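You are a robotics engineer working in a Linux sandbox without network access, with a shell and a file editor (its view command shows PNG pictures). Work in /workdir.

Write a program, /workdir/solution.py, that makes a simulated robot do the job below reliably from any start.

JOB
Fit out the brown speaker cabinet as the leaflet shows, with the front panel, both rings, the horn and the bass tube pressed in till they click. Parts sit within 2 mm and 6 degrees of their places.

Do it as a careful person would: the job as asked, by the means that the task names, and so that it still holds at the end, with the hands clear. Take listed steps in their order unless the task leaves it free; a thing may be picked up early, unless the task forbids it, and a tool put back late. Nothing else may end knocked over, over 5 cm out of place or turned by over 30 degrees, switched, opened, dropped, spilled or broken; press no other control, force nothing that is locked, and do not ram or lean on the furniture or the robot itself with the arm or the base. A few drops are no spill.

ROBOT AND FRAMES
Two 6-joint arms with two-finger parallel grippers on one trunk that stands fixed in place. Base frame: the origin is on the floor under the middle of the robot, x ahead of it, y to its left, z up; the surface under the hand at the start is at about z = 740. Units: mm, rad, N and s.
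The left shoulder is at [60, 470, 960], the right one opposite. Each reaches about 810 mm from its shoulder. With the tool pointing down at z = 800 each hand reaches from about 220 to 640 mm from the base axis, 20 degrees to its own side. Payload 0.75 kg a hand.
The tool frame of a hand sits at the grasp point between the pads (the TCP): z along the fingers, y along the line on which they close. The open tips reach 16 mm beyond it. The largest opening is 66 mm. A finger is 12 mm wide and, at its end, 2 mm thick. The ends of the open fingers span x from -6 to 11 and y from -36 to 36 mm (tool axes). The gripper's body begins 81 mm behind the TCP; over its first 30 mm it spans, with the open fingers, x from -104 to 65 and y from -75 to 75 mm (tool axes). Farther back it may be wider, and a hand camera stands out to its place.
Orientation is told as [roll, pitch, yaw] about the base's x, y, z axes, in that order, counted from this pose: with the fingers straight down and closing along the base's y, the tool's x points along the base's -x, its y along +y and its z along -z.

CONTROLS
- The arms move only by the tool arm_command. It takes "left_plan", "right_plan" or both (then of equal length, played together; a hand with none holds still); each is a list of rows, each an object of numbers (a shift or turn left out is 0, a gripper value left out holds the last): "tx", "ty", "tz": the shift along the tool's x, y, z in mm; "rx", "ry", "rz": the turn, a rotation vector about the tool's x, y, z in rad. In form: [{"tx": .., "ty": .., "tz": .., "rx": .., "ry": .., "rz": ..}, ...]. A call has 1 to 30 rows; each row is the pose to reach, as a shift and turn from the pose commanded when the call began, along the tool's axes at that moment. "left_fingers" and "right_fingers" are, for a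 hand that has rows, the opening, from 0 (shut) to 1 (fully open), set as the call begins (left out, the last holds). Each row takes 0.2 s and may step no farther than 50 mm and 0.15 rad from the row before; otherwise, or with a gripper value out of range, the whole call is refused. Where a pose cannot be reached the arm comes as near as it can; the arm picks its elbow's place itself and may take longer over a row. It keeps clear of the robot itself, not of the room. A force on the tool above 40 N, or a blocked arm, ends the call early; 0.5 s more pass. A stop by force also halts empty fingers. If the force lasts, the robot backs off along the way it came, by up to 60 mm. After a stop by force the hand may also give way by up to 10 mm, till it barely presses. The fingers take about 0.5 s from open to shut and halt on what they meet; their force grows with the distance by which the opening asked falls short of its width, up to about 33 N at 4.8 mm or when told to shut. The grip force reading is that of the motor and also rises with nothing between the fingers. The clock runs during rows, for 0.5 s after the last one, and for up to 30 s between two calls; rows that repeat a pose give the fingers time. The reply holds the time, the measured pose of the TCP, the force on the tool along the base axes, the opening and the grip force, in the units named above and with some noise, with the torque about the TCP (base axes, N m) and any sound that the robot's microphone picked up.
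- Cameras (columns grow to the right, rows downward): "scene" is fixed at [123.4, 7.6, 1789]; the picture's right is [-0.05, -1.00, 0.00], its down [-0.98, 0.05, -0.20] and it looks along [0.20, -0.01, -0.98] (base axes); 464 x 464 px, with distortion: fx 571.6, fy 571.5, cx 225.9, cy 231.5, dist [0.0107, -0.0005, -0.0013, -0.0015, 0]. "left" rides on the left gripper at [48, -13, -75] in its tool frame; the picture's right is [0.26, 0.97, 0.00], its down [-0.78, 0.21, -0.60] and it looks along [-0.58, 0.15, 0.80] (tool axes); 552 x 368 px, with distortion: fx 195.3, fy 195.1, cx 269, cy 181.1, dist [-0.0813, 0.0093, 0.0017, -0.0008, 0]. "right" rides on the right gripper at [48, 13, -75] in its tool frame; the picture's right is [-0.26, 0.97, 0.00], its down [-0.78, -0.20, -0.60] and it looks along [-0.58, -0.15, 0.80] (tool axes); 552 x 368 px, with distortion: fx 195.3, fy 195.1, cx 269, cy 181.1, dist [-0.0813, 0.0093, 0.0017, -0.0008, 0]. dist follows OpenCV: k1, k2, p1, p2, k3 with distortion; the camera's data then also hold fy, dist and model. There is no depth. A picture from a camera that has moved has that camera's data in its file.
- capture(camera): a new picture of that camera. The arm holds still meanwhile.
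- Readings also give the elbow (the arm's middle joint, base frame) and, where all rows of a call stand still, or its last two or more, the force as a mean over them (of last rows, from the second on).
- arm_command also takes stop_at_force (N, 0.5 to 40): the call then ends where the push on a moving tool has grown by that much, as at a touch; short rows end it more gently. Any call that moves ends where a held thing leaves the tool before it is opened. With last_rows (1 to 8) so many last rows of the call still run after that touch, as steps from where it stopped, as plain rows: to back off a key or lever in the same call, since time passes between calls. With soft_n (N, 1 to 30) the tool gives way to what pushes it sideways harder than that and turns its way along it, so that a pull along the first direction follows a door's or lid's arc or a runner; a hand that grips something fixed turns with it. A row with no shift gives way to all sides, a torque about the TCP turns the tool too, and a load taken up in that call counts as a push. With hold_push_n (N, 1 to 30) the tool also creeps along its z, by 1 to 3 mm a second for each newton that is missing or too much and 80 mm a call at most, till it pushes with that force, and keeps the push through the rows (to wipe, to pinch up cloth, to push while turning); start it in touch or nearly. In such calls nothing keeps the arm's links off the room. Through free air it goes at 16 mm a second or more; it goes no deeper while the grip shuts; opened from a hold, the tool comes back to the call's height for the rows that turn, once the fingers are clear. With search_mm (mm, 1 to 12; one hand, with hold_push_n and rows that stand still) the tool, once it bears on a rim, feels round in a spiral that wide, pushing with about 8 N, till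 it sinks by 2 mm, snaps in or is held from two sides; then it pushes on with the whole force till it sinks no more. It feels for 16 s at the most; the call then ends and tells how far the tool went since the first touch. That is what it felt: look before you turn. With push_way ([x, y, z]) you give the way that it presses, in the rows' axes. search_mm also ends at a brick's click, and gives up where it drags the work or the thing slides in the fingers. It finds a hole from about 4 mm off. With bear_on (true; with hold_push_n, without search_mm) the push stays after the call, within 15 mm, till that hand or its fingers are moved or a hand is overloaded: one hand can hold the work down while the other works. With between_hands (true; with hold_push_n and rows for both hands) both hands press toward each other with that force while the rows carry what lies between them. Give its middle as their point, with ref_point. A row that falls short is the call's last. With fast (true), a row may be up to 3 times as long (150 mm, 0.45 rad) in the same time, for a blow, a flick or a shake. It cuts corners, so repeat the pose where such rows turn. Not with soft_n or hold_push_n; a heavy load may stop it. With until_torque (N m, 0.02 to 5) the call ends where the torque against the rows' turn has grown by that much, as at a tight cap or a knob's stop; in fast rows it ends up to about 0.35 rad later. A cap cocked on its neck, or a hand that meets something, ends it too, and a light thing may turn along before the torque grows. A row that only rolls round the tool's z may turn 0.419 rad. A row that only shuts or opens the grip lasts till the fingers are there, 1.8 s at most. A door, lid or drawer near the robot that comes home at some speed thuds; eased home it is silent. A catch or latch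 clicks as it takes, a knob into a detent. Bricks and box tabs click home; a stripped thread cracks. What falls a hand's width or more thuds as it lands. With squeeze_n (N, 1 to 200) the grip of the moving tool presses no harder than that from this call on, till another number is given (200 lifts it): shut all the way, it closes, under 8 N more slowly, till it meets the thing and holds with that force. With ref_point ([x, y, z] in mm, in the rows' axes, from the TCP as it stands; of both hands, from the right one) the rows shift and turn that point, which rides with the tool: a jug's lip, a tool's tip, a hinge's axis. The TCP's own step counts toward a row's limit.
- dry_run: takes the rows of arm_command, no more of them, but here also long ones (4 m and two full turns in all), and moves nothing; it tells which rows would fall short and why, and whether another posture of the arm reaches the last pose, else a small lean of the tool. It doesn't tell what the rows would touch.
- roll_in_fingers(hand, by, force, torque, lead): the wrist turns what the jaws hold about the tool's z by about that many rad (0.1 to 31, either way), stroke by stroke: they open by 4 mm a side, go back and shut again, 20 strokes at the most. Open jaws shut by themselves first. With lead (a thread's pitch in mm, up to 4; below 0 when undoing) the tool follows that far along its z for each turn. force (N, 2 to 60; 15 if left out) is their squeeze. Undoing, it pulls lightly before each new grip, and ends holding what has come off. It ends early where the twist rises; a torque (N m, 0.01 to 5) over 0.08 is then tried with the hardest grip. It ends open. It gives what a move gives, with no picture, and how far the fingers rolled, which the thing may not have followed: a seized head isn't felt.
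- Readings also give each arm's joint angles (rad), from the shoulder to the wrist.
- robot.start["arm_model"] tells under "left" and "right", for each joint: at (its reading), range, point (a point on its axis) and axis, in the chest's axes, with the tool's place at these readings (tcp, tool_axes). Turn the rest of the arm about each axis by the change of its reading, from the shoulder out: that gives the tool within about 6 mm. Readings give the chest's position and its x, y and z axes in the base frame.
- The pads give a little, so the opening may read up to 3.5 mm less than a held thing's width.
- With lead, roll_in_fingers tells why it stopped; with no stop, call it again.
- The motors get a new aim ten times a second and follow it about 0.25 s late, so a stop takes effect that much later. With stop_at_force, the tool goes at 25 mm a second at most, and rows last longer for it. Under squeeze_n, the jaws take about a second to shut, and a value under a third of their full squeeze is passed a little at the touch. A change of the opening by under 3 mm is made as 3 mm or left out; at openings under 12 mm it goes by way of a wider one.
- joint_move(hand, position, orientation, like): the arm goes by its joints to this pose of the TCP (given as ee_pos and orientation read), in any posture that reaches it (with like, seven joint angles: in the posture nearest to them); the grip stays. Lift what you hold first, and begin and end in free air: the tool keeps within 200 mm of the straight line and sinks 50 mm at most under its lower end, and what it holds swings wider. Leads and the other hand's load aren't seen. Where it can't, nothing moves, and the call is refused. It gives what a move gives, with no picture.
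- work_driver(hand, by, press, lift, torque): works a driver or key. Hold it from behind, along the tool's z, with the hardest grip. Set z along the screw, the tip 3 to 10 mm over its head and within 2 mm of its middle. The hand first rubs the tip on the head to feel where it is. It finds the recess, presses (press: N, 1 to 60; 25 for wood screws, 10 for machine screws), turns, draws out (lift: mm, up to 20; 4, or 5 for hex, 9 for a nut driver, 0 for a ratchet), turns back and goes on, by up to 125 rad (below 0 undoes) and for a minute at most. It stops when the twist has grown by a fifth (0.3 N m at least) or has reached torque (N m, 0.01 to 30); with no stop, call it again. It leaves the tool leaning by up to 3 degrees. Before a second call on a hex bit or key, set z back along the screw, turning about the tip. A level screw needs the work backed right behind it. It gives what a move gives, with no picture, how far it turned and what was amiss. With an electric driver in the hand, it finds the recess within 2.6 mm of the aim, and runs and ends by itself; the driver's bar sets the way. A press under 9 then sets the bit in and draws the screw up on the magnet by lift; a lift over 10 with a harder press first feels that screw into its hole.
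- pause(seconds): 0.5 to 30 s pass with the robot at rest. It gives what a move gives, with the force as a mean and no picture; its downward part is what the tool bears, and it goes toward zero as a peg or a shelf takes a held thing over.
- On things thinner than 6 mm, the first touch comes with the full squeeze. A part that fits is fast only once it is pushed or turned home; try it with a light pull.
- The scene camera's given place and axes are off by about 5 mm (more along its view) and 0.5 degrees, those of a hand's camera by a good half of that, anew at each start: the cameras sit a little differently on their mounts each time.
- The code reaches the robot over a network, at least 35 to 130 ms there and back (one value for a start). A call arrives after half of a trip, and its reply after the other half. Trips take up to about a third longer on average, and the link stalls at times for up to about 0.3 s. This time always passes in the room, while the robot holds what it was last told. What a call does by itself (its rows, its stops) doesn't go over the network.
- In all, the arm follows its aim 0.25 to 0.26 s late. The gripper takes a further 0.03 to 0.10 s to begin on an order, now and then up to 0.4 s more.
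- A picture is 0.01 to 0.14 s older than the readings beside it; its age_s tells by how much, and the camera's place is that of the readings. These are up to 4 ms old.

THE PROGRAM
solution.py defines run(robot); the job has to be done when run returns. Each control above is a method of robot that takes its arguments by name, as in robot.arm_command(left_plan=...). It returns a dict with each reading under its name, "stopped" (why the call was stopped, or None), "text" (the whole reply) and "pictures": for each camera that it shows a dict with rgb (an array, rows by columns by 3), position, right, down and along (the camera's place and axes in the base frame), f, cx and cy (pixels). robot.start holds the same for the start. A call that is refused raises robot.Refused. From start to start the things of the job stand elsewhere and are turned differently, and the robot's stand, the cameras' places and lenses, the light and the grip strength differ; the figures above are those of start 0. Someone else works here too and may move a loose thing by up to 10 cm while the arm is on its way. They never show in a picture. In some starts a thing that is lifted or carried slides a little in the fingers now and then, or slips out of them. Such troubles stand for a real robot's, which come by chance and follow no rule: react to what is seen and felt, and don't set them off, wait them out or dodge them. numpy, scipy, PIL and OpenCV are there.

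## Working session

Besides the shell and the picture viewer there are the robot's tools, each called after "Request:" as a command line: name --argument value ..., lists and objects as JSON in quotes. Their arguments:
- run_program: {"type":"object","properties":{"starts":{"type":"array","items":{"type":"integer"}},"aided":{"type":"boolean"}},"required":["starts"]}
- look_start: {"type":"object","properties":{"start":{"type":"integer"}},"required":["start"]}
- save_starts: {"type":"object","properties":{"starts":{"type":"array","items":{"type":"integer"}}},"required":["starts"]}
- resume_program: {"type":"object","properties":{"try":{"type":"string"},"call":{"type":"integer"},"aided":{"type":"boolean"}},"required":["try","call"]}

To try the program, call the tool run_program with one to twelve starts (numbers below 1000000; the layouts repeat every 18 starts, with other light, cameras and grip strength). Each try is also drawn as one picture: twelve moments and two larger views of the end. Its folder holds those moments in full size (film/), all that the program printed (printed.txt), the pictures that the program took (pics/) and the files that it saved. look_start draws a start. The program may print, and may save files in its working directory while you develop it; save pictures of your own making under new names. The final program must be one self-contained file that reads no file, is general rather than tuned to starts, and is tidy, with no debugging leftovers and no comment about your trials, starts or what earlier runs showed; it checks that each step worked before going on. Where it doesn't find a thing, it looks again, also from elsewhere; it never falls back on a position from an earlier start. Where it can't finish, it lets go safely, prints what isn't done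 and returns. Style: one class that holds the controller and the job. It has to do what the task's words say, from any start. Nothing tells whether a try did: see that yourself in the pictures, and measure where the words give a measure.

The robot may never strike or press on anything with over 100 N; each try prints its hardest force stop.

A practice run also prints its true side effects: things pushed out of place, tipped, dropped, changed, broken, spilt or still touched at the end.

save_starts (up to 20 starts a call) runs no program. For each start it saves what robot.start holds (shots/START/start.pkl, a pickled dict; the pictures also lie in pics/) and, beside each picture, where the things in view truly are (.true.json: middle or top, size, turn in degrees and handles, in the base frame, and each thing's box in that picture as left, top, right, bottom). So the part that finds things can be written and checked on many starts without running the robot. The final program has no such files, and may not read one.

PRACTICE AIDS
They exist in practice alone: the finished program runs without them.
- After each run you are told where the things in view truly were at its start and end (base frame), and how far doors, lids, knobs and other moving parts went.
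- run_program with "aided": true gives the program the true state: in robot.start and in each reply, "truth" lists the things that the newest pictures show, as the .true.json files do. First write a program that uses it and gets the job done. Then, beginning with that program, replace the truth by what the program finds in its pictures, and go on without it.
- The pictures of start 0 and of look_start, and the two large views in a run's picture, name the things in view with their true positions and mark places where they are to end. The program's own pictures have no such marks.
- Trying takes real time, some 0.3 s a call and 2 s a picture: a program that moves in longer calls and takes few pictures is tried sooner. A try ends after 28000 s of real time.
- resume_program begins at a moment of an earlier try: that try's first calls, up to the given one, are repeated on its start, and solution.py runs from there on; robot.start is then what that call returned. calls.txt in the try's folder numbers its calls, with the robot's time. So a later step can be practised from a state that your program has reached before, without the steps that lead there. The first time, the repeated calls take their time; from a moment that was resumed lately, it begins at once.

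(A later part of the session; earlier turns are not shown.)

```bash
cd /workdir; cat src/30_vision.py src/35_calibration.py
```

```text
# ---------------------------------------------------------------- seeing

WAYS = 8


def make_view(picture, camera, error=0.3):
    """A picture with its edges sorted by direction, from a camera whose pose is off by some degrees of error."""
    image = cv2.GaussianBlur(picture["rgb"].astype(np.float32), (0, 0), 0.6)
    pale = image[(np.ptp(image, axis=2) < 0.25 * image.max(2)) & (image.min(2) > 70)]
    white = np.median(pale, axis=0) if len(pale) > 500 else np.full(3, 150.0)
    image = (image * (150 / white)).astype(np.float32)
    slopes = np.stack([cv2.Sobel(np.sqrt(image + 10), cv2.CV_32F, 1 - k, k) for k in (0, 1)])
    strongest = (slopes**2).sum(0).argmax(2)[None, :, :, None]
    across, down = np.take_along_axis(slopes, strongest, axis=3)[..., 0] * 100
    edges = cv2.Canny(across.astype(np.int16), down.astype(np.int16), 110, 190, L2gradient=True) > 0
    ways = np.arctan2(down, across) % np.pi * WAYS / np.pi
    near = [edges & (np.abs((ways - k + WAYS / 2) % WAYS - WAYS / 2) < 0.9) for k in range(WAYS)]
    gaps = np.stack([cv2.distanceTransform((~mask).astype(np.uint8), cv2.DIST_L2, 3) for mask in near])
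    red, green, blue = np.moveaxis(np.log((image + 12) / 162), 2, 0)
    return Record(image=image, gaps=np.minimum(gaps, 99), tones=np.dstack([green, red - green, blue - green]),
                  lens=[picture[key] for key in ("f", "fy", "cx", "cy")], distortion=picture["dist"],
                  camera=camera, error=error, blockers=[])


def project(view, points):
    """Where points fall in the picture, and which of them are inside it."""
    local = (points - view.camera[:3, 3]) @ view.camera[:3, :3]
    depth = np.maximum(local[..., 2], 1)
    x, y = local[..., 0] / depth, local[..., 1] / depth
    k1, k2, p1, p2, k3 = view.distortion
    fx, fy, cx, cy = view.lens
    square = np.minimum(x * x + y * y, 6)
    radial = 1 + square * (k1 + square * (k2 + square * k3))
    column = fx * (x * radial + 2 * p1 * x * y + p2 * (square + 2 * x * x)) + cx
    row = fy * (y * radial + 2 * p2 * x * y + p1 * (square + 2 * y * y)) + cy
    height, width = view.image.shape[:2]
    inside = (depth > 15) & (column > 3) & (column < width - 4) & (row > 3) & (row < height - 4)
    return np.stack([column, row], -1), inside


def project_edges(view, points, directions):
    """As project, and with each edge's unit normal in the picture."""
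    pixels, inside = project(view, points)
    along = project(view, points + 0.2 * directions)[0] - pixels
    return pixels, inside, unit(along[..., ::-1] * [-1, 1] + 1e-9)


def unhidden(view, points, others):
    """Which points the camera sees, past the fingers and past other things."""
    seen, eye = project(view, points)[1], view.camera[:3, 3]
    rays = unit(points - eye)
    for form, pose in [*view.blockers, *others]:
        close = seen & (norm(np.cross(rays, pose[:3, 3] - eye), axis=1) < form.size + 2)
        if close.any():
            into = inv(pose)
            seen[close] = ~hidden(form, carry(into, eye), carry(into, points[close]), 1.2)
    return seen


def in_sight(view, form, pose, points, others):
    """Which of a shape's points the camera sees, past the shape itself too."""
    seen = unhidden(view, carry(pose, points), others)
    seen[seen] = ~hidden(form, carry(inv(pose), view.camera[:3, 3]), points[seen], -0.35)
    return seen


def features(view, form, pose, others):
    """The edge points and the coloured spots of a shape that are in sight and tell something."""
    edges, numbers = outline(form, carry(inv(pose), view.camera[:3, 3]))
    seen = in_sight(view, form, pose, edges[:, :3], others)
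    edges, numbers = edges[seen], numbers[seen]
    pixels, _, normals = project_edges(view, carry(pose, edges[:, :3]), edges[:, 3:] @ pose[:3, :3].T)
    apart = pixels[:, None] - pixels
    crowded = (norm(apart, axis=2) < 5) & (np.abs((apart * normals).sum(2)) < 1.8)
    crowded &= (numbers[:, None] > numbers) & (np.abs(normals @ normals.T) > 0.8)
    paint = {colour: spots[in_sight(view, form, pose, spots, others)] for colour, spots in form.paint.items()}
    return edges[~crowded.any(1)], {colour: spots for colour, spots in paint.items() if len(spots)}


def likeness(tones, colour):
    middle, width = COLOURS[colour]
    return 1 / (1 + (((tones - middle) / width) ** 2).sum(-1) ** 2 / 25)


def lookup(pixels, inside):
    return tuple(np.where(inside, pixels[..., k] + 0.5, 0).astype(int) for k in (1, 0))


def colour_match(view, paint, axes, places):
    """For each of many poses, how well the picture has the paint's colours: 0 to 1."""
    shares, weights = [np.ones(len(places))], [1e-6]
    for colour, spots in paint.items():
        pixels, inside = project(view, spots @ axes.transpose(0, 2, 1) + places[:, None])
        shares.append((likeness(view.tones[lookup(pixels, inside)], colour) * inside).mean(1))
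        weights.append(np.sqrt(len(spots)))
    return np.average(shares, axis=0, weights=weights)


def edge_match(view, edges, axes, places, slack):
    """For each of many poses, the share of the edges that the picture has within the slack."""
    axes = axes.transpose(0, 2, 1)
    pixels, inside, normals = project_edges(view, edges[:, :3] @ axes + places[:, None], edges[:, 3:] @ axes)
    ways = np.round(np.arctan2(normals[..., 1], normals[..., 0]) * WAYS / np.pi).astype(int) % WAYS
    return (inside / (1 + (view.gaps[(ways, *lookup(pixels, inside))] / slack) ** 2)).mean(1)


def edge_offsets(view, pixels, normals, reach):
    """How far along each normal the picture's edge lies, and whether there is one."""
    offsets = np.arange(-reach - 1, reach + 1.01, 0.5)
    profile = 0
    for aside in (-1, 0, 1):
        where = pixels + aside * normals[:, ::-1] * [-1, 1]
        where = (where[:, None] + offsets[:, None] * normals[:, None]).astype(np.float32)
        profile += cv2.remap(view.image, where, None, cv2.INTER_CUBIC, borderMode=cv2.BORDER_REPLICATE) / 3
    slope = norm(profile[:, 2:] - profile[:, :-2], axis=2)
    before, here, after, offsets = slope[:, :-2], slope[:, 1:-1], slope[:, 2:], offsets[2:-2]
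    peaks = np.where((here >= before) & (here > after), here, 0)
    best = np.arange(len(pixels)), (np.sqrt(peaks) * np.exp(-0.5 * (offsets / reach) ** 2)).argmax(1)
    bulge = np.minimum((before - 2 * here + after)[best], -1e-6)
    return offsets[best[1]] + np.clip(0.25 * (before - after)[best] / bulge, -0.5, 0.5), peaks[best] > 5


def fit(view, form, guess, doubt, others=(), start=None):
    """Pull a shape's edges onto the picture's.  Gives None where too little of it is in sight."""
    free = np.zeros(doubt.shape[1]) if start is None else start
    pose = nudged(guess, doubt @ free)
    edges, paint = features(view, form, pose, others)
    if len(edges) < 12:
        return None
    for reach in (2.5, 2, 1.5, 1.5):
        points = carry(pose, edges[:, :3])
        pixels, _, normals = project_edges(view, points, edges[:, 3:] @ pose[:3, :3].T)
        offsets, found = edge_offsets(view, pixels, normals, reach)
        pull = np.stack([((project(view, points + 0.05 * axis)[0] - pixels) * normals).sum(1) / 0.05
                         for axis in (X, Y, Z)], 1)
        slopes = np.c_[pull, np.cross(points - pose[:3, 3], pull)] @ doubt
        change = np.zeros(len(free))
        for _ in range(5):
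            misses = offsets - slopes @ change
            weighted = slopes.T * (found / (1 + (misses / (0.4 * reach)) ** 2) ** 2 / 0.6**2)
            certainty = weighted @ slopes + np.eye(len(free))
            change = np.linalg.solve(certainty, weighted @ offsets - free)
        free = free + change
        pose = nudged(guess, doubt @ free)
    on_edge = np.mean(found / (1 + (misses / 0.7) ** 4))
    colour = colour_match(view, paint, pose[None, :3, :3], pose[None, :3, 3])[0]
    return Record(pose=pose, quality=on_edge * (0.3 + 0.7 * colour), count=len(edges), surprise=norm(free),
                  covariance=doubt @ inv(certainty) @ doubt.T, on_edge=on_edge, colour=colour)


def thinned(rows, count):
    return rows[:: -(-len(rows) // count)]


def find(view, form, guess, doubt, others=()):
    """Search around a guess for a shape, coarse to fine, and fit the best few candidates."""
    edges, paint = features(view, form, guess, others)
    if len(edges) < 12:
        return None
    edges, paint = thinned(edges, 120), {colour: thinned(spots, 16) for colour, spots in paint.items()}
    pixels = project(view, carry(guess, edges[:, :3]))[0]
    moved = [project(view, carry(nudged(guess, step), edges[:, :3]))[0] - pixels for step in doubt.T]
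    size = np.sqrt((np.array(moved) ** 2).sum((0, 2)).mean())
    chance = np.random.default_rng(0)
    best = np.zeros((1, doubt.shape[1]))
    for scale, count in ((1.3, 2000), (0.3, 900), (0.1, 600)):
        if size * scale < 0.7:
            break
        tried = np.vstack([best, best[np.arange(count) % len(best)] + scale * chance.normal(size=(count, len(best.T)))])
        steps = tried @ doubt.T
        axes, places = turn(steps[:, 3:]) @ guess[:3, :3], guess[:3, 3] + steps[:, :3]
        score = edge_match(view, edges, axes, places, 0.8 + 0.15 * size * scale)
        score *= (0.3 + 0.7 * colour_match(view, paint, axes, places)) / (1 + 0.004 * (tried**2).sum(1))
        best = tried[np.argsort(-score)[:30]]
    starts = []
    for start in [*best, 0 * best[0]]:
        if all(norm(np.tensordot(start - other, moved, 1), axis=1).mean() > 1.5 for other in starts):
            starts.append(start)
    fits = [fit(view, form, guess, doubt, others, start) for start in starts[:4] + starts[4:][-1:]]
    return max(filter(None, fits), key=lambda found: found.quality - 0.003 * found.surprise**2, default=None)


def likely_places(view, form, rest, area, headings):
    """Scatter a resting shape over the places that have its first colour, and breed the poses that match."""
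    above = carry(inv(rest), 1000 * Z - 300 * X)
    edges = outline(form, above)[0]
    edges = thinned(edges[~hidden(form, above, edges[:, :3], -0.35)], 70)
    paint = {colour: spots[~hidden(form, above, spots, -0.35)] for colour, spots in form.paint.items()}
    paint = {colour: thinned(spots, 12) for colour, spots in paint.items() if len(spots)}
    colour, spots = next(iter(paint.items()))
    spots = carry(rest, spots)
    cells = np.meshgrid(*(np.arange(*span, 2.0) for span in area), TABLE + spots[:, 2].mean())
    cells = np.stack(cells, -1).reshape(-1, 3)
    pixels, inside = project(view, cells)
    odds = inside * likeness(view.tones[lookup(pixels, inside)], colour) ** 2
    if odds.sum() < 1:
        return []
    chance = np.random.default_rng(0)
    angles = chance.uniform(-headings, headings, 12000)
    places = cells[chance.choice(len(cells), len(angles), p=odds / odds.sum())]
    places -= (turn(angles[:, None] * Z) @ spots[chance.choice(len(spots), len(angles)), :, None])[..., 0]
    places[:, 2] = TABLE
    for blur in (4, 2.5, 1.5):
        axes = turn(angles[:, None] * Z)
        poses = axes @ rest[:3, :3], places + axes @ rest[:3, 3]
        slack = 0.6 + blur * view.lens[0] / norm(places - view.camera[:3, 3], axis=1)[:, None]
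        order = np.argsort(-edge_match(view, edges, *poses, slack) * (0.15 + colour_match(view, paint, *poses)))
        kinds = np.c_[places[order, :2] / 25, angles[order]] // 1
        best = order[np.sort(np.unique(kinds, axis=0, return_index=True)[1])[:60]]
        jitter = chance.normal(size=(60, len(best), 3)) * blur * (np.arange(60) > 0)[:, None, None]
        places = (places[best] + jitter * [1, 1, 0]).reshape(-1, 3)
        angles = (angles[best] + 1.5 * jitter[..., 2] / form.radius).ravel()
    return [frame(place, turn_z(angle)) for place, angle in zip(places[:len(best)], angles)]


def search(view, form, rest, area, others=(), count=3, headings=np.pi):
    """Search an area of the table for a shape that rests so.  Gives the likely places, fitted, the best first."""
    turns = form.turns if abs(rest[2, 2]) > 0.9 else 1
    guesses, fits = [], []
    for guess in likely_places(view, form, rest, area, headings * (turns > 0)):
        if len(guesses) < count and all(norm(guess[:3, 3] - other[:3, 3]) > 15 for other in guesses):
            guesses.append(guess)
    for guess, half in product(guesses, (0, np.pi)[:1 + (turns == 1 and headings > 2)]):
        ray = guess[:3, 3] - view.camera[:3, 3]
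        doubt = spread([2.5, 2.5, 1], [view.error, view.error, min(120 / form.radius, 8) * (turns > 0)])
        doubt = np.c_[doubt, np.r_[ray * view.error * DEGREE / unit(ray)[2], 0, 0, 0]]
        fits.append(find(view, form, guess @ frame(axes=turn_z(half)) @ rest, doubt, others))
    return sorted(filter(None, fits), key=lambda found: -found.quality)


def resting_doubt(item, slack):
    """How far a thing on the table may be off, if its place is known within the slack."""
    round_about_upright = not item.form.turns and abs(item.rest[2, 2]) > 0.9
    return spread([slack, slack, 1.5], [0.4, 0.4, 0 if round_about_upright else 40 * slack / item.form.radius + 0.5])


def find_in_all(views, form, guess, doubt, others=()):
    """Find a shape in every view that shows it.  Gives the mean pose, and the mean quality of the fits."""
    fits = list(filter(None, (find(view, form, guess, doubt, others) for view in views)))
    good = [found for found in fits if found.quality > 0.5]
    if not good:
        return Record(pose=guess, quality=0)
    weights = [inv(found.covariance + spread([0.5] * 3, [0.2] * 3) ** 2) for found in good]
    pulls = [weight @ step_between(guess, found.pose) for weight, found in zip(weights, good)]
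    quality = np.average([found.quality for found in fits], weights=[found.count for found in fits])
    return Record(pose=nudged(guess, np.linalg.solve(sum(weights), sum(pulls))), quality=quality)


def table_edge(views, nearest):
    """The x of the table's front edge between the arms, given that of the nearest thing on it."""
    xs, angles = block(np.arange(nearest - 150, nearest), np.arange(-4, 4.1, 0.5) * DEGREE, [0]).T[:2]
    lines = turn(angles[:, None] * Z), np.outer(xs, X) + TABLE * Z
    support = sum(edge_match(view, line((0, -250, 0), (0, 250, 0), 10), *lines, 1.2) for view in views)
    return xs[support > 0.8 * support.max()].max() if support.max() > 1.2 else nearest - 25


# ---------------------------------------------------------------- calibration


def corrected(cabinet, errors):
    x, y, angle = (errors * RIG_ERRORS)[-3:]
    return nudged(cabinet, np.array([x, y, 0, 0, 0, angle]))


def expected(hand, errors, joints, cabinet):
    """The cabinet's pose in the camera's frame at these joint readings; with none, that of the fingers."""
    rig = make_rig(hand, errors)
    return inv(rig.mount) if joints is None else inv(forward(rig, joints) @ rig.mount) @ corrected(cabinet, errors)


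def sensitivity(hand, errors, joints, cabinet):
    pose = expected(hand, errors, joints, cabinet)
    return np.array([step_between(pose, expected(hand, errors + step, joints, cabinet))
                     for step in np.eye(len(errors)) * 0.01]).T / 0.01


def root(covariance):
    sizes, ways = np.linalg.eigh(covariance)
    return ways * np.sqrt(np.maximum(sizes, 0))


def most_telling(hand, poses, cabinet, count):
    """Of many viewpoints, the few that tell most about an arm's errors."""
    rig, gains = make_rig(hand), []
    for pose in poses:
        away = norm(pose[:3, 3] - cabinet[:3, 3]) / 100 + 0.7
        slopes = sensitivity(hand, 0 * RIG_ERRORS, inverse(rig, pose), cabinet)
        slopes /= np.repeat([0.3 * away, 0.1 * DEGREE * away], 3)[:, None]
        gains.append(slopes.T @ slopes)
    certainty, chosen = np.eye(len(RIG_ERRORS)), []
    for _ in range(min(count, len(poses))):
        best = max(set(range(len(poses))) - set(chosen), key=lambda k: np.linalg.slogdet(certainty + gains[k])[1])
        chosen.append(best)
        certainty = certainty + gains[best]
    return sorted((poses[k] for k in chosen), key=lambda pose: inverse(rig, pose)[5])


def solve_calibration(hand, shots, opening, cabinet):
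    """Find fingers and cabinet in each shot and fit the arm's errors to that, with ever narrower searches.

    Gives the arm's geometry, the cabinet's pose and the number of views of it that agree with them.
    """
    errors, fingers = 0 * RIG_ERRORS, finger_shape(opening, hand)
    unknown, unsteady = np.eye(len(errors)), spread([0.4] * 3, [0.15] * 3) ** 2

    def misses(errors):
        return np.array([weight @ step_between(expected(hand, errors, joints, cabinet), pose)
                         for joints, pose, weight in sightings]).reshape(-1, 6)

    for used, caution, width in ((shots[:1], 1, 0.1), (shots, 4, 0.15), (shots, 4, 0.03), (shots, 4, 0)):
        sightings = []
        for shot, form in product(used, (fingers, FORMS["cabinet"])):
            joints = None if form is fingers else shot.joints
            slopes = sensitivity(hand, errors, joints, cabinet)
            doubt = root(slopes @ unknown @ slopes.T + 9 * unsteady)
            found = find(shot.view, form, expected(hand, errors, joints, cabinet), doubt)
            if found and form is fingers:
                shot.view.blockers = [(fingers, found.pose)]
            if found and found.quality > 0.4:
                sightings.append((joints, found.pose, inv(root(found.covariance + unsteady))))
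        for scale in (20, 6, 3):
            trust = 1 / np.hypot(1, norm(misses(errors), axis=1, keepdims=True) / scale)
            solution = least_squares(lambda errors: np.r_[(trust * misses(errors)).ravel(), errors], errors, max_nfev=4)
            errors = solution.x
        unknown = caution * inv(solution.jac.T @ solution.jac) + width**2 * np.eye(len(errors))
    agreeing = [norm(miss) < 3.5 for miss, sighting in zip(misses(errors), sightings) if sighting[0] is not None]
    return make_rig(hand, errors), corrected(cabinet, errors), sum(agreeing)
```

```bash
cd /workdir; cat src/40_motion.py src/50_sight.py src/60_plan.py
```

```text
# ---------------------------------------------------------------- the robot at work


class Trouble(Exception):
    """A step did not work."""


class SpeakerFitter:
    """Controls both arms and does the job with them."""

    def __init__(self, robot):
        self.robot = robot
        self.arms = [Record(hand=hand, nominal=make_rig(hand), rig=make_rig(hand), load=None, parked=False,
                            calibrated=False,
                            sag=np.zeros(6), play=JOINT_PLAY.copy(), view=make_view(robot.start["pictures"][hand], None),
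                            friction_doubt=np.tile(np.diag([0.012, 0.003]) ** 2, (3, 1, 1)))
                     for hand in ("right", "left")]
        self.cabinet, self.leaflet = thing("cabinet"), thing("leaflet")
        self.things = [self.cabinet]
        self.edge, self.clicks = WORKPLACE[0][0], 0
        self.note(robot.start)

    # ------------------------------------------------------------ moving

    def note(self, reply):
        """Take over a reply's readings.  The joint angles are rounded, so the TCP's place sharpens them."""
        self.reply = reply
        for arm in self.arms:
            joints = np.array(reply[arm.hand + "_joint angles"])[[0, 1, 3, 4, 5, 6]]
            axes = Rotation.from_euler("xyz", reply[arm.hand + "_orientation"]).as_matrix() @ STRAIGHT_DOWN
            miss = step_between(forward(arm.nominal, joints), frame(reply[arm.hand + "_ee_pos"], axes))
            weights = np.repeat([5e-3, 0.7], 3)
            slopes = jacobian(arm.nominal, joints) * weights[:, None]
            arm.joints = joints + np.linalg.solve(slopes.T @ slopes + np.eye(6), slopes.T @ (weights * miss))
            arm.force = np.array(reply[arm.hand + "_ft_force"])
            arm.opening = reply[arm.hand + "_width"]
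            if arm.load:
                arm.load.pose = self.tool(arm) @ arm.grip

    def tool(self, arm):
        return forward(arm.rig, arm.joints)

    def take_control(self, arm):
        """Rows count from the commanded pose, which no reading tells, so command a known one."""
        arm.command = drawn_in(arm.nominal, shifted(forward(arm.nominal, arm.joints), 5 * Z), 0)
        angles = Rotation.from_matrix(arm.command[:3, :3] @ STRAIGHT_DOWN).as_euler("xyz")
        try:
            self.note(self.robot.joint_move(hand=arm.hand, position=arm.command[:3, 3].tolist(),
                                            orientation=angles.tolist(), like=self.reply[arm.hand + "_joint angles"]))
        except self.robot.Refused:
            arm.command = forward(arm.nominal, arm.joints + arm.sag)
        arm.aim = inverse(arm.nominal, arm.command)
        arm.sag[:3] = (arm.aim - arm.joints)[:3]

    def send(self, arm, aims, **options):
        """Give the motors these aims, one after the other.  Tells whether nothing stopped them."""
        poses, last = [], arm.aim
        for aim in aims:
            step = step_between(forward(arm.nominal, last), forward(arm.nominal, aim))
            count = int(max(norm(step[:3]) / 42, norm(step[3:]) / 0.13)) + 1
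            poses += [forward(arm.nominal, between) for between in np.linspace(last, aim, count + 1)[1:]]
            last = aim
        for first in range(0, len(poses), 22):
            steps = [step_between(np.eye(4), inv(arm.command) @ pose) for pose in poses[first:first + 22]]
            rows = [dict(zip(("tx", "ty", "tz", "rx", "ry", "rz"), step.tolist())) for step in steps]
            self.note(self.robot.arm_command(**{arm.hand + "_plan": rows}, **options))
            self.clicks += "click" in self.reply["text"]
            arm.command = forward(arm.nominal, arm.joints) if self.reply["stopped"] else poses[first + len(rows) - 1]
            arm.aim = inverse(arm.nominal, arm.command)
            if "out of reach" in self.reply["text"]:
                self.take_control(arm)
                return False
            if self.reply["stopped"]:
                return False
        return True

    def learn_friction(self, arm, wanted, ways, travelled):
        """Correct each big joint's sag and play by how far it fell short in free air."""
        for joint in np.nonzero(ways[:3])[0]:
            doubt = arm.friction_doubt[joint] + np.diag([0.02 * travelled + 4e-4, 2e-4]) ** 2
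            share = np.array([1, ways[joint]])
            gain = doubt @ share / (share @ doubt @ share + 0.0016**2)
            change = gain * np.clip((wanted - arm.joints)[joint], -0.02, 0.02)
            arm.sag[joint] += change[0]
            arm.play[joint] = np.clip(arm.play[joint] + change[1], 0.002, 0.02)
            arm.friction_doubt[joint] = doubt - np.outer(gain, share @ doubt)

    def follow(self, arm, path, **options):
        """Go along joint angles, aiming ahead by what gravity and friction hold back."""
        start, ways, aims = arm.joints, np.zeros(6), []
        for before, joints in zip([start, *path], path):
            ways = np.where(np.abs(joints - before) > 1e-5, np.sign(joints - before), ways)
            aims.append(joints + arm.sag + arm.play * ways)
        if not self.send(arm, aims + [aims[-1], aims[-1] - arm.play * ways * [1, 1, 1, 0, 0, 0]], **options):
            raise Trouble(f"the {arm.hand} arm was stopped on its way")
        self.learn_friction(arm, path[-1], ways, norm((path[-1] - start)[1:3]))

    def glide(self, arm, goal, pace=20, **options):
        self.follow(arm, straight_path(arm.rig, self.tool(arm), goal, pace), **options)

    def inch(self, arm, goal, point=(0, 0, 0), free=True):
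        """One small move that puts a point of the tool where the goal has it.

        The wrist sticks and slips, so it moves only where it is well off; the big joints do the rest.
        """
        joints, point = arm.joints, np.array(point)
        change = inverse(arm.rig, goal) - joints
        change[3:] *= np.abs(change[3:]) > 0.013
        levers = jacobian(arm.rig, joints, point)[:3, :3]
        change[:3] += np.linalg.solve(levers, carry(goal, point) - carry(forward(arm.rig, joints + change), point))
        change[:3] *= np.abs(change[:3]) * norm(levers, axis=0) > 0.2
        ways = np.sign(change)
        aim = arm.joints + change + arm.sag + arm.play * ways
        aim[3:] = np.where(ways[3:], aim[3:], arm.aim[3:])
        if self.send(arm, [aim]) and free:
            self.learn_friction(arm, joints + change, ways, 0)

    def settle(self, arm, goal, point=(0, 0, 0), tolerance=0.5):
        for _ in range(5):
            miss = step_between(self.tool(arm) @ frame(point), goal @ frame(point))
            if norm(miss[:3]) < tolerance and norm(miss[3:]) < 0.02:
                break
            self.inch(arm, goal, point)

    def set_fingers(self, arm, opening, squeeze=200):
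        self.send(arm, [arm.aim], squeeze_n=squeeze, **{arm.hand + "_fingers": min(opening / FULL_OPENING, 1.0)})

    # ------------------------------------------------------------ keeping clear

    def room_for(self, points, ignore=()):
        """How far points stay from the table, the robot's stand, the leaflets and all things but those to ignore."""
        room = min(points[:, 2].min() - TABLE, (points - STAND_CORNER)[:, ::2].max(1).min(), AMPLE)
        for other in self.things:
            if other.pose is not None and not any(other is ignored for ignored in ignore):
                room = min(room, gap(other.form, other.pose, points))
        return min(room, self.room_at_back(points))

    def room_at_back(self, points):
        """The leaflet and those of the next jobs stand in a row, with gaps only where a part lies."""
        if self.leaflet.pose is None:
            return AMPLE
        local = carry(inv(self.leaflet.pose), points)
        in_front = -carry(frame(axes=turn_y(-LEAFLET_LEAN)), local)[:, 0]
        for other in self.things:
            if other.pose is not None:
                depth, across, _ = carry(inv(self.leaflet.pose), other.pose[:3, 3])
                if depth > -60 and abs(across) > LEAFLET_WIDTH / 2:
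                    aside = local[:, 1] * np.sign(across)
                    aside = np.minimum(aside - LEAFLET_WIDTH / 2, abs(across) + other.form.radius + 42 - aside)
                    in_front = np.maximum(in_front, np.minimum(aside, LEAFLET_DEPTH - local[:, 0]))
        return in_front.min()

    def room_in_flight(self, arm, tool):
        """The room around a hand and its load, with low things allowed for that nobody has looked at."""
        points = [carry(tool, points) for points in hand_points(round(arm.opening))]
        if arm.load:
            points.append(carry(tool @ arm.grip, arm.load.form.corners))
        points = np.vstack(points) + (not arm.calibrated) * 20 * (X - Z)
        return min(self.room_for(points, [arm.load]), points[:, 2].min() - TABLE - CLUTTER + AMPLE / 2)

    def routes(self, arm, goal):
        """Ways to the goal, the lowest first: each is a list of legs."""
        start, rig = self.tool(arm), arm.rig
        top = max(start[2, 3], goal[2, 3])
        for rise, draw_in in product((0, 20, 45, 80, 130), (0, 60, 140)):
            ends = [shifted(pose, (top + rise - pose[2, 3]) * Z) for pose in (start, goal)]
            ends = [drawn_in(rig, pose, draw_in) for pose in ends]
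            yield [straight_path(rig, start, ends[0]), joint_path(rig, *ends), straight_path(rig, ends[1], goal)]

    def travel(self, arm, goal):
        """Go to a pose through free air.  The way may be tight only near ends that are tight."""
        for other in self.arms:
            if other is not arm and not other.parked:
                self.park(other)
        arm.parked = False
        self.go_round(arm, goal)

    def go_round(self, arm, goal):
        ends = [(pose[:3, 3], self.room_in_flight(arm, pose) - 1.5) for pose in (self.tool(arm), goal)]
        for route in self.routes(arm, goal):
            path = sum(route, [])
            tools = (forward(arm.rig, joints) for joints in path)
            if all(self.room_in_flight(arm, tool) >= min(18, *(room + 0.15 * norm(tool[:3, 3] - place)
                                                               for place, room in ends)) for tool in tools):
                return self.follow(arm, path)
        raise Trouble(f"the {arm.hand} arm has no free way")

    def park(self, arm):
        """Bring a hand to its own side, out of the other's way and of the scene camera's view."""
        side = np.sign(arm.rig.shoulder[1])
        self.go_round(arm, frame([270, 590 * side, 980], turn_z(0.3 * side) @ STRAIGHT_DOWN))
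        arm.parked = True

    # ------------------------------------------------------------ looking

    def snapshot(self, arm):
        return make_view(self.robot.capture(camera=arm.hand)["pictures"][arm.hand], np.eye(4))

    def from_pose(self, arm, view, tool, opening):
        """A view as a hand's camera has it with the tool at this pose."""
        blockers = [(finger_shape(round(opening, 1), arm.hand), tool)]
        return Record(**{**vars(view), "camera": tool @ arm.rig.mount, "blockers": blockers,
                         "error": 0.3 if arm.calibrated else 3})

    def look(self, arm):
        return self.from_pose(arm, self.snapshot(arm), self.tool(arm), arm.opening)

    def others(self, item):
        return [(other.form, other.pose) for other in self.things if other is not item and other.pose is not None]

    def viewpoints(self, arm, point, distances, room, tilts=(0, 0.25, 0.5, 0.75)):
        """Free poses in reach from which a hand's camera sees a point, clear of the fingers."""
        outward = np.arctan2(*(point - arm.rig.shoulder)[1::-1])
        for away, tilt, lean, spin in product(distances, tilts, (0, -0.4, 0.4), (0, -0.6, 0.6, -1.2, 1.2)):
            axes = turn_z(outward) @ turn(lean * X) @ turn_y(-tilt) @ turn_z(spin) @ STRAIGHT_DOWN
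            tool = frame(point - axes @ (arm.rig.mount[:3, 3] + away * unit(np.array([-0.2, 0, 1]))), axes)
            if joint_margin(arm.rig, inverse(arm.rig, tool)) > 0.08:
                if self.room_in_flight(arm, shifted(tool, (room - 20) * (X / 2 - Z))) > 20:
                    yield tool

    def shown(self, arm, tool, points, item=None):
        """Which points the camera would see from a pose, past the fingers and all things but one."""
        view = self.from_pose(arm, arm.view, tool, arm.opening)
        return unhidden(view, points, self.others(item))

    # ------------------------------------------------------------ calibrating

    def first_sight(self, arm):
        """Look over the table from high up till cabinet and leaflet are found.  Gives the cabinet's pose and a shot."""
        side = np.sign(arm.rig.shoulder[1])
        for aside, x, spin in product((130, 10, 250), (340, 390), (-0.2, -0.6, 0.2)):
            pose = drawn_in(arm.rig, frame([x, aside * side, 1020], turn_z(spin * side) @ STRAIGHT_DOWN), 0)
            self.travel(arm, pose)
            shot = Record(joints=arm.joints, view=self.snapshot(arm))
            view = self.from_pose(arm, shot.view, self.tool(arm), arm.opening)
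            if self.leaflet.pose is None:
                found = search(view, self.leaflet.form, frame(), ((400, 900), WORKPLACE[1]), headings=0.25)
                self.leaflet.pose = levelled(found[0].pose) if found and found[0].quality > 0.62 else None
            found = search(view, self.cabinet.form, frame(), WORKPLACE)
            if found and found[0].quality > 0.58 and self.leaflet.pose is not None:
                return levelled(found[0].pose), shot
        raise Trouble(f"the {arm.hand} camera finds no cabinet with its leaflet")

    def calibrate(self, arm):
        """Find an arm's errors from views of the cabinet and the fingertips.  Gives those views."""
        first = not any(other.calibrated for other in self.arms)
        cabinet, shot = self.first_sight(arm)
        if first or norm((cabinet - self.cabinet.pose)[:3, 3]) > 45:
            self.cabinet.pose = cabinet
        rim = carry(cabinet, spots((-116, 116), (-38, 38), RIM + 1, (9, 3)))
        poses = [pose for pose in self.viewpoints(arm, rim.mean(0), (170, 220, 280, 350, 430), 30)
                 if self.shown(arm, pose, rim, self.cabinet).mean() > 0.8]
        shots = [shot]
        for pose in most_telling(arm.hand, poses, cabinet, 6):
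            self.travel(arm, pose)
            shots.append(Record(joints=arm.joints, view=self.snapshot(arm)))
        rig, cabinet, agreeing = solve_calibration(arm.hand, shots, arm.opening, cabinet)
        if agreeing < 6:
            raise Trouble(f"the {arm.hand} camera's views of the cabinet don't agree")

        def views():
            return [self.from_pose(arm, shot.view, forward(rig, shot.joints), arm.opening) for shot in shots]

        arm.rig, arm.calibrated = rig, True
        leaflet = find_in_all(views(), self.leaflet.form, self.leaflet.pose, spread([20, 20, 1], [0.3, 0.3, 3]),
                              [(self.cabinet.form, cabinet)])
        if first:
            self.leaflet.pose = levelled(leaflet.pose)
        else:
            # Both arms must agree on where things are: by the cabinet, unless the leaflet shows that it was moved.
            move, by_leaflet = levelled(self.cabinet.pose) @ inv(cabinet), self.leaflet.pose @ inv(levelled(leaflet.pose))
            if leaflet.quality > 0.6 and norm(((move - by_leaflet) @ cabinet)[:3, 3]) > 12:
                move = by_leaflet
            rig.shoulder, cabinet = carry(move, rig.shoulder), move @ cabinet
            rig.offsets[0] += heading(move) * rig.mirror[0]
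        self.cabinet.pose = cabinet
        return views()

    # ------------------------------------------------------------ finding things

    def sweep(self, arm, area, away=270):
        """Views that together show as much of an area as this arm can see from near by."""
        cells = block(*(np.arange(*span, 30) for span in area), [TABLE + 20])
        depth, across, _ = carry(inv(self.leaflet.pose), cells).T
        cells = cells[(depth < np.where(np.abs(across) > LEAFLET_WIDTH / 2, LEAFLET_DEPTH, 0)) & (cells[:, 0] > self.edge)]
        aims = block(*(np.linspace(*span, int(np.ptp(span) / 130) + 3)[1:-1] for span in area), [TABLE])
        poses = [pose for aim in aims for pose in self.viewpoints(arm, aim, [away], 30, (0, 0.35))]
        shown = []
        for pose in poses:
            rays = cells - carry(pose, arm.rig.mount[:3, 3])
            shown.append(self.shown(arm, pose, cells) & (norm(rays, axis=1) < 1.5 * away) & (unit(rays)[:, 2] < -0.65))
        views, unseen = [], np.ones(len(cells), bool)
        while poses and len(views) < 4:
            best = np.argmax((shown & unseen).sum(1))
            if (shown[best] & unseen).mean() < 0.04:
                break
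            unseen &= ~shown[best]
            self.travel(arm, poses[best])
            views.append(self.look(arm))
        return views

    def seek(self, item, views, area, witnesses=()):
        """Search views for a thing, at places that no other thing takes.  Tells whether it was found."""
        others, tried, best = self.others(item), [], Record(quality=0.56, pose=None)
        taken = [footprint(other.form, other.pose) for other in self.things if other is not item
                 and other.pose is not None and {item.name, other.name} != {"brace", "stand"}]
        for view, rest in product(views, RESTS.get(item.name, [frame()])):
            for found in search(view, item.form, rest, area, others):
                middle = footprint(item.form, found.pose).mean(0).tolist()
                if (found.quality < 0.56 or any(cv2.pointPolygonTest(place, middle, True) > -5 for place in taken)
                        or any(norm(step_between(pose, found.pose) * np.repeat([1, 30], 3)) < 4 for pose in tried)):
                    continue
                tried.append(found.pose)
                found = find_in_all([*views, *witnesses], item.form, found.pose, resting_doubt(item, 2.5), others)
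                if found.quality > best.quality:
                    best = Record(quality=found.quality, pose=found.pose, rest=rest)
        if best.pose is not None:
            item.pose, item.rest = levelled(best.pose, best.rest), best.rest
        return best.pose is not None

    def find_again(self, item, last=None):
        """Search for a thing around where it was, then over the whole table, from ever other places."""
        areas = [] if last is None else [(around(last, 140), 220)]
        for area, away in [*areas, (WORKPLACE, 300), *((area, 170) for area, _ in areas), (WORKPLACE, 220)]:
            for arm in sorted(self.arms, key=lambda arm: abs(arm.rig.shoulder[1] - np.mean(area[1]))):
                if self.seek(item, self.sweep(arm, area, away), area):
                    return
        raise Trouble(f"the {item.name} can't be found")

    def survey(self):
        """Calibrate both arms and find everything that the job needs."""
        views, witnesses = [], []
        for arm in self.arms:
            self.take_control(arm)
        for arm in self.arms:
            witnesses += self.keep_trying(4, self.calibrate, arm)
            x, y = self.cabinet.pose[:2, 3]
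            views += self.sweep(arm, ((x - 160, x + 210), sorted((y, y + 400 * np.sign(arm.rig.shoulder[1])))))
        names = ("panel", "rack", "foam", "board", "woofer", "woofer", "ring", "ring", "horn", "tweeter", "tube")
        items = [thing(name) for name in names]
        self.things += items
        for item in [item for item in items if not self.seek(item, views, WORKPLACE, witnesses)]:
            self.find_again(item)
        rack = items[1]
        self.things = [item for item in self.things if item is not rack] + [thing("stand", rack.pose)]
        self.things += [thing("brace", rack.pose @ pose) for pose in IN_STAND]
        self.edge = table_edge(views + witnesses, min(item.pose[0, 3] for item in self.things))

    def sight(self, view, item, slack):
        """Refine the pose of a thing that rests on the table.  Tells whether it is there."""
        found = find(view, item.form, levelled(item.pose, item.rest), resting_doubt(item, slack), self.others(item))
        if found and found.quality > 0.5:
            item.pose = found.pose
        return bool(found and found.quality > 0.5)

    def review(self, arm, view, place, but=()):
        """Check the things near a place, for someone may have moved one."""
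        for item in self.things:
            if item is arm.load or item.pose is None or any(item is other for other in but):
                continue
            points = carry(item.pose, item.form.corners)
            if norm(points - place, axis=1).min() < 130 and unhidden(view, points, self.others(item)).mean() > 0.6:
                if not self.sight(view, item, 3):
                    self.seek(item, [view], around(item.pose, 130))

    def sight_load(self, arm, view):
        """See how the part sits in the fingers."""
        part, tool = arm.load, self.tool(arm)
        doubt = spread([2, 0.5, 2], [1.5, 4, 1.5], tool[:3, :3])
        if not part.form.turns:
            doubt[3:] -= np.outer(part.pose[:3, 2], part.pose[:3, 2] @ doubt[3:])
        found = find(view, part.form, part.pose, doubt, self.others(part))
        if not found or found.quality < 0.45:
            raise Trouble(f"the {part.name} isn't seen in the fingers")
        part.pose, arm.grip = found.pose, inv(tool) @ found.pose

    # ------------------------------------------------------------ planning

    def crowding(self, tool, opening, part):
        """How tight it is for the hand at a pose."""
        fingers, body = hand_points(round(opening))
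        if self.room_for(carry(tool, fingers[fingers[:, 2] > 12]), [part]) < 0.5:
            return np.inf
        room = self.room_for(carry(tool, fingers[fingers[:, 2] <= 12]), [part])
        if room > 1:
            room = min(room, self.room_for(carry(tool, body), [part]) / 2 - 1)
        return 4 / min(room, 8) if room > 1 else np.inf

    def best_hold(self, arm, part, pose, grasp, opening, rise=25, drops=(0,)):
        """The cheapest way for an arm to have a part at a pose in this grasp, or a drop above that pose."""
        best = Record(arm=arm, grasp=grasp, cost=np.inf)
        poses = alike(part.form, pose)
        strains = [strain(arm.rig, turned @ grasp.tool, rise) + grasp.cost for turned in poses]
        for k, drop in product(np.argsort(strains), drops):
            cost = strains[k] + 0.4 * drop
            if cost + 0.5 < best.cost:
                cost += self.crowding(shifted(poses[k] @ grasp.tool, drop * Z), opening, part)
                if cost < best.cost:
                    best.cost, best.pose, best.drop = cost, poses[k], drop
        return best

    def best_take(self, arm, part, pose, grasp):
        return self.best_hold(arm, part, pose, grasp, grasp.taking)

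    def best_put(self, arm, part, pose, grasp):
        return self.best_hold(arm, part, pose, grasp, grasp.leaving)

    def best_seating(self, arm, part, pose, grasp):
        hold = self.best_hold(arm, part, pose, grasp, grasp.leaving, HALTS[part.name][0] + 15, DROPS.get(part.name, (0,)))
        hold.cost *= 1.5
        return hold

    def holds(self, best, part, pose):
        """All arms and grasps that serve at a pose, the cheapest first."""
        holds = [best(arm, part, pose, grasp) for arm, grasp in product(self.arms, GRASPS[part.name])]
        return sorted((hold for hold in holds if hold.cost < np.inf), key=lambda hold: hold.cost)

    def best_pair(self, holds, best, part, pose, limit=np.inf):
        """Of these holds, the one that is cheapest if it has to serve at a second pose too: the cost and both."""
        pair = np.inf, None, None
        for hold in holds:
            if hold.cost + 0.7 < min(pair[0], limit):
                second = best(hold.arm, part, pose, hold.grasp)
                if hold.cost + second.cost < pair[0]:
                    pair = hold.cost + second.cost, hold, second
        return pair

    def free_spots(self, part, arms):
        """Poses in which a part can rest on the table between the arms, with their costs, the likeliest first."""
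        free, corner = np.ones((600, 400), np.uint8), np.array([0, -600])
        free[:, :int(self.edge / 2) + 1] = 0
        for form, pose in [*self.others(part), (self.leaflet.form, self.leaflet.pose)]:
            cv2.fillConvexPoly(free, ((footprint(form, pose) - corner) / 2).round().astype(np.int32), 0)
        room = 2 * cv2.distanceTransform(free, cv2.DIST_L2, 3)
        middle = np.clip(self.cabinet.pose[1, 3], -100, 0)
        places = block(np.arange(self.edge, self.leaflet.pose[0, 3], 8), middle + np.arange(-200, 220, 8), [TABLE])
        far = np.maximum(np.max([norm(places - arm.rig.shoulder, axis=1) for arm in arms], 0), 600) / 50
        spots, chance = [], np.random.default_rng(0)
        for rest, angle in product(RESTS.get(part.name, [frame()]), np.arange(0, 360, 15) * DEGREE):
            pose = frame(axes=turn_z(angle)) @ rest
            if carry(pose, part.form.corners)[:, 2].min() > 2:
                continue
            rim = footprint(part.form, pose)
            rim = np.vstack([rim, (rim + np.roll(rim, 1, 0)) / 2, rim / 2])
            columns, rows = ((places[:, None, :2] + rim - corner) / 2).round().astype(int).T
            spare = room[rows.clip(0, 599), columns.clip(0, 399)].min(0)
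            spots += [(15 / min(spare[k], 25), far[k] + chance.exponential(1.5), pose, places[k], rest)
                      for k in np.nonzero(spare > 6)[0]]
        spots = sorted(spots, key=lambda spot: spot[0] + spot[1])[:600]
        return [(cost, shifted(pose, place), rest) for cost, _, pose, place, rest in spots]

    def plan(self, part, seat):
        """The next carry for a part: to its seat, or to a spot from which an arm can bring it there."""
        takes = self.holds(self.best_take, part, part.pose)
        cost, take, put = self.best_pair(takes, self.best_seating, part, self.cabinet.pose @ seat)
        best = Record(cost=cost, take=take, put=put, rest=None)
        if takes and cost > takes[0].cost + DETOUR:
            seatings = self.holds(self.best_seating, part, self.cabinet.pose @ seat)
            spots = self.free_spots(part, (takes[0].arm, seatings[0].arm)) if seatings else []
            for count, (cost, pose, rest) in enumerate(spots):
                if count > 60 and best.cost < np.inf:
                    break
                cost += DETOUR - 3
                cost += self.best_pair(seatings, self.best_take, part, pose, best.cost - cost - takes[0].cost)[0]
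                if cost + takes[0].cost < best.cost:
                    first, take, put = self.best_pair(takes, self.best_put, part, pose, best.cost - cost)
                    if cost + first < best.cost:
                        best = Record(cost=cost + first, take=take, put=put, rest=rest)
        return best
```

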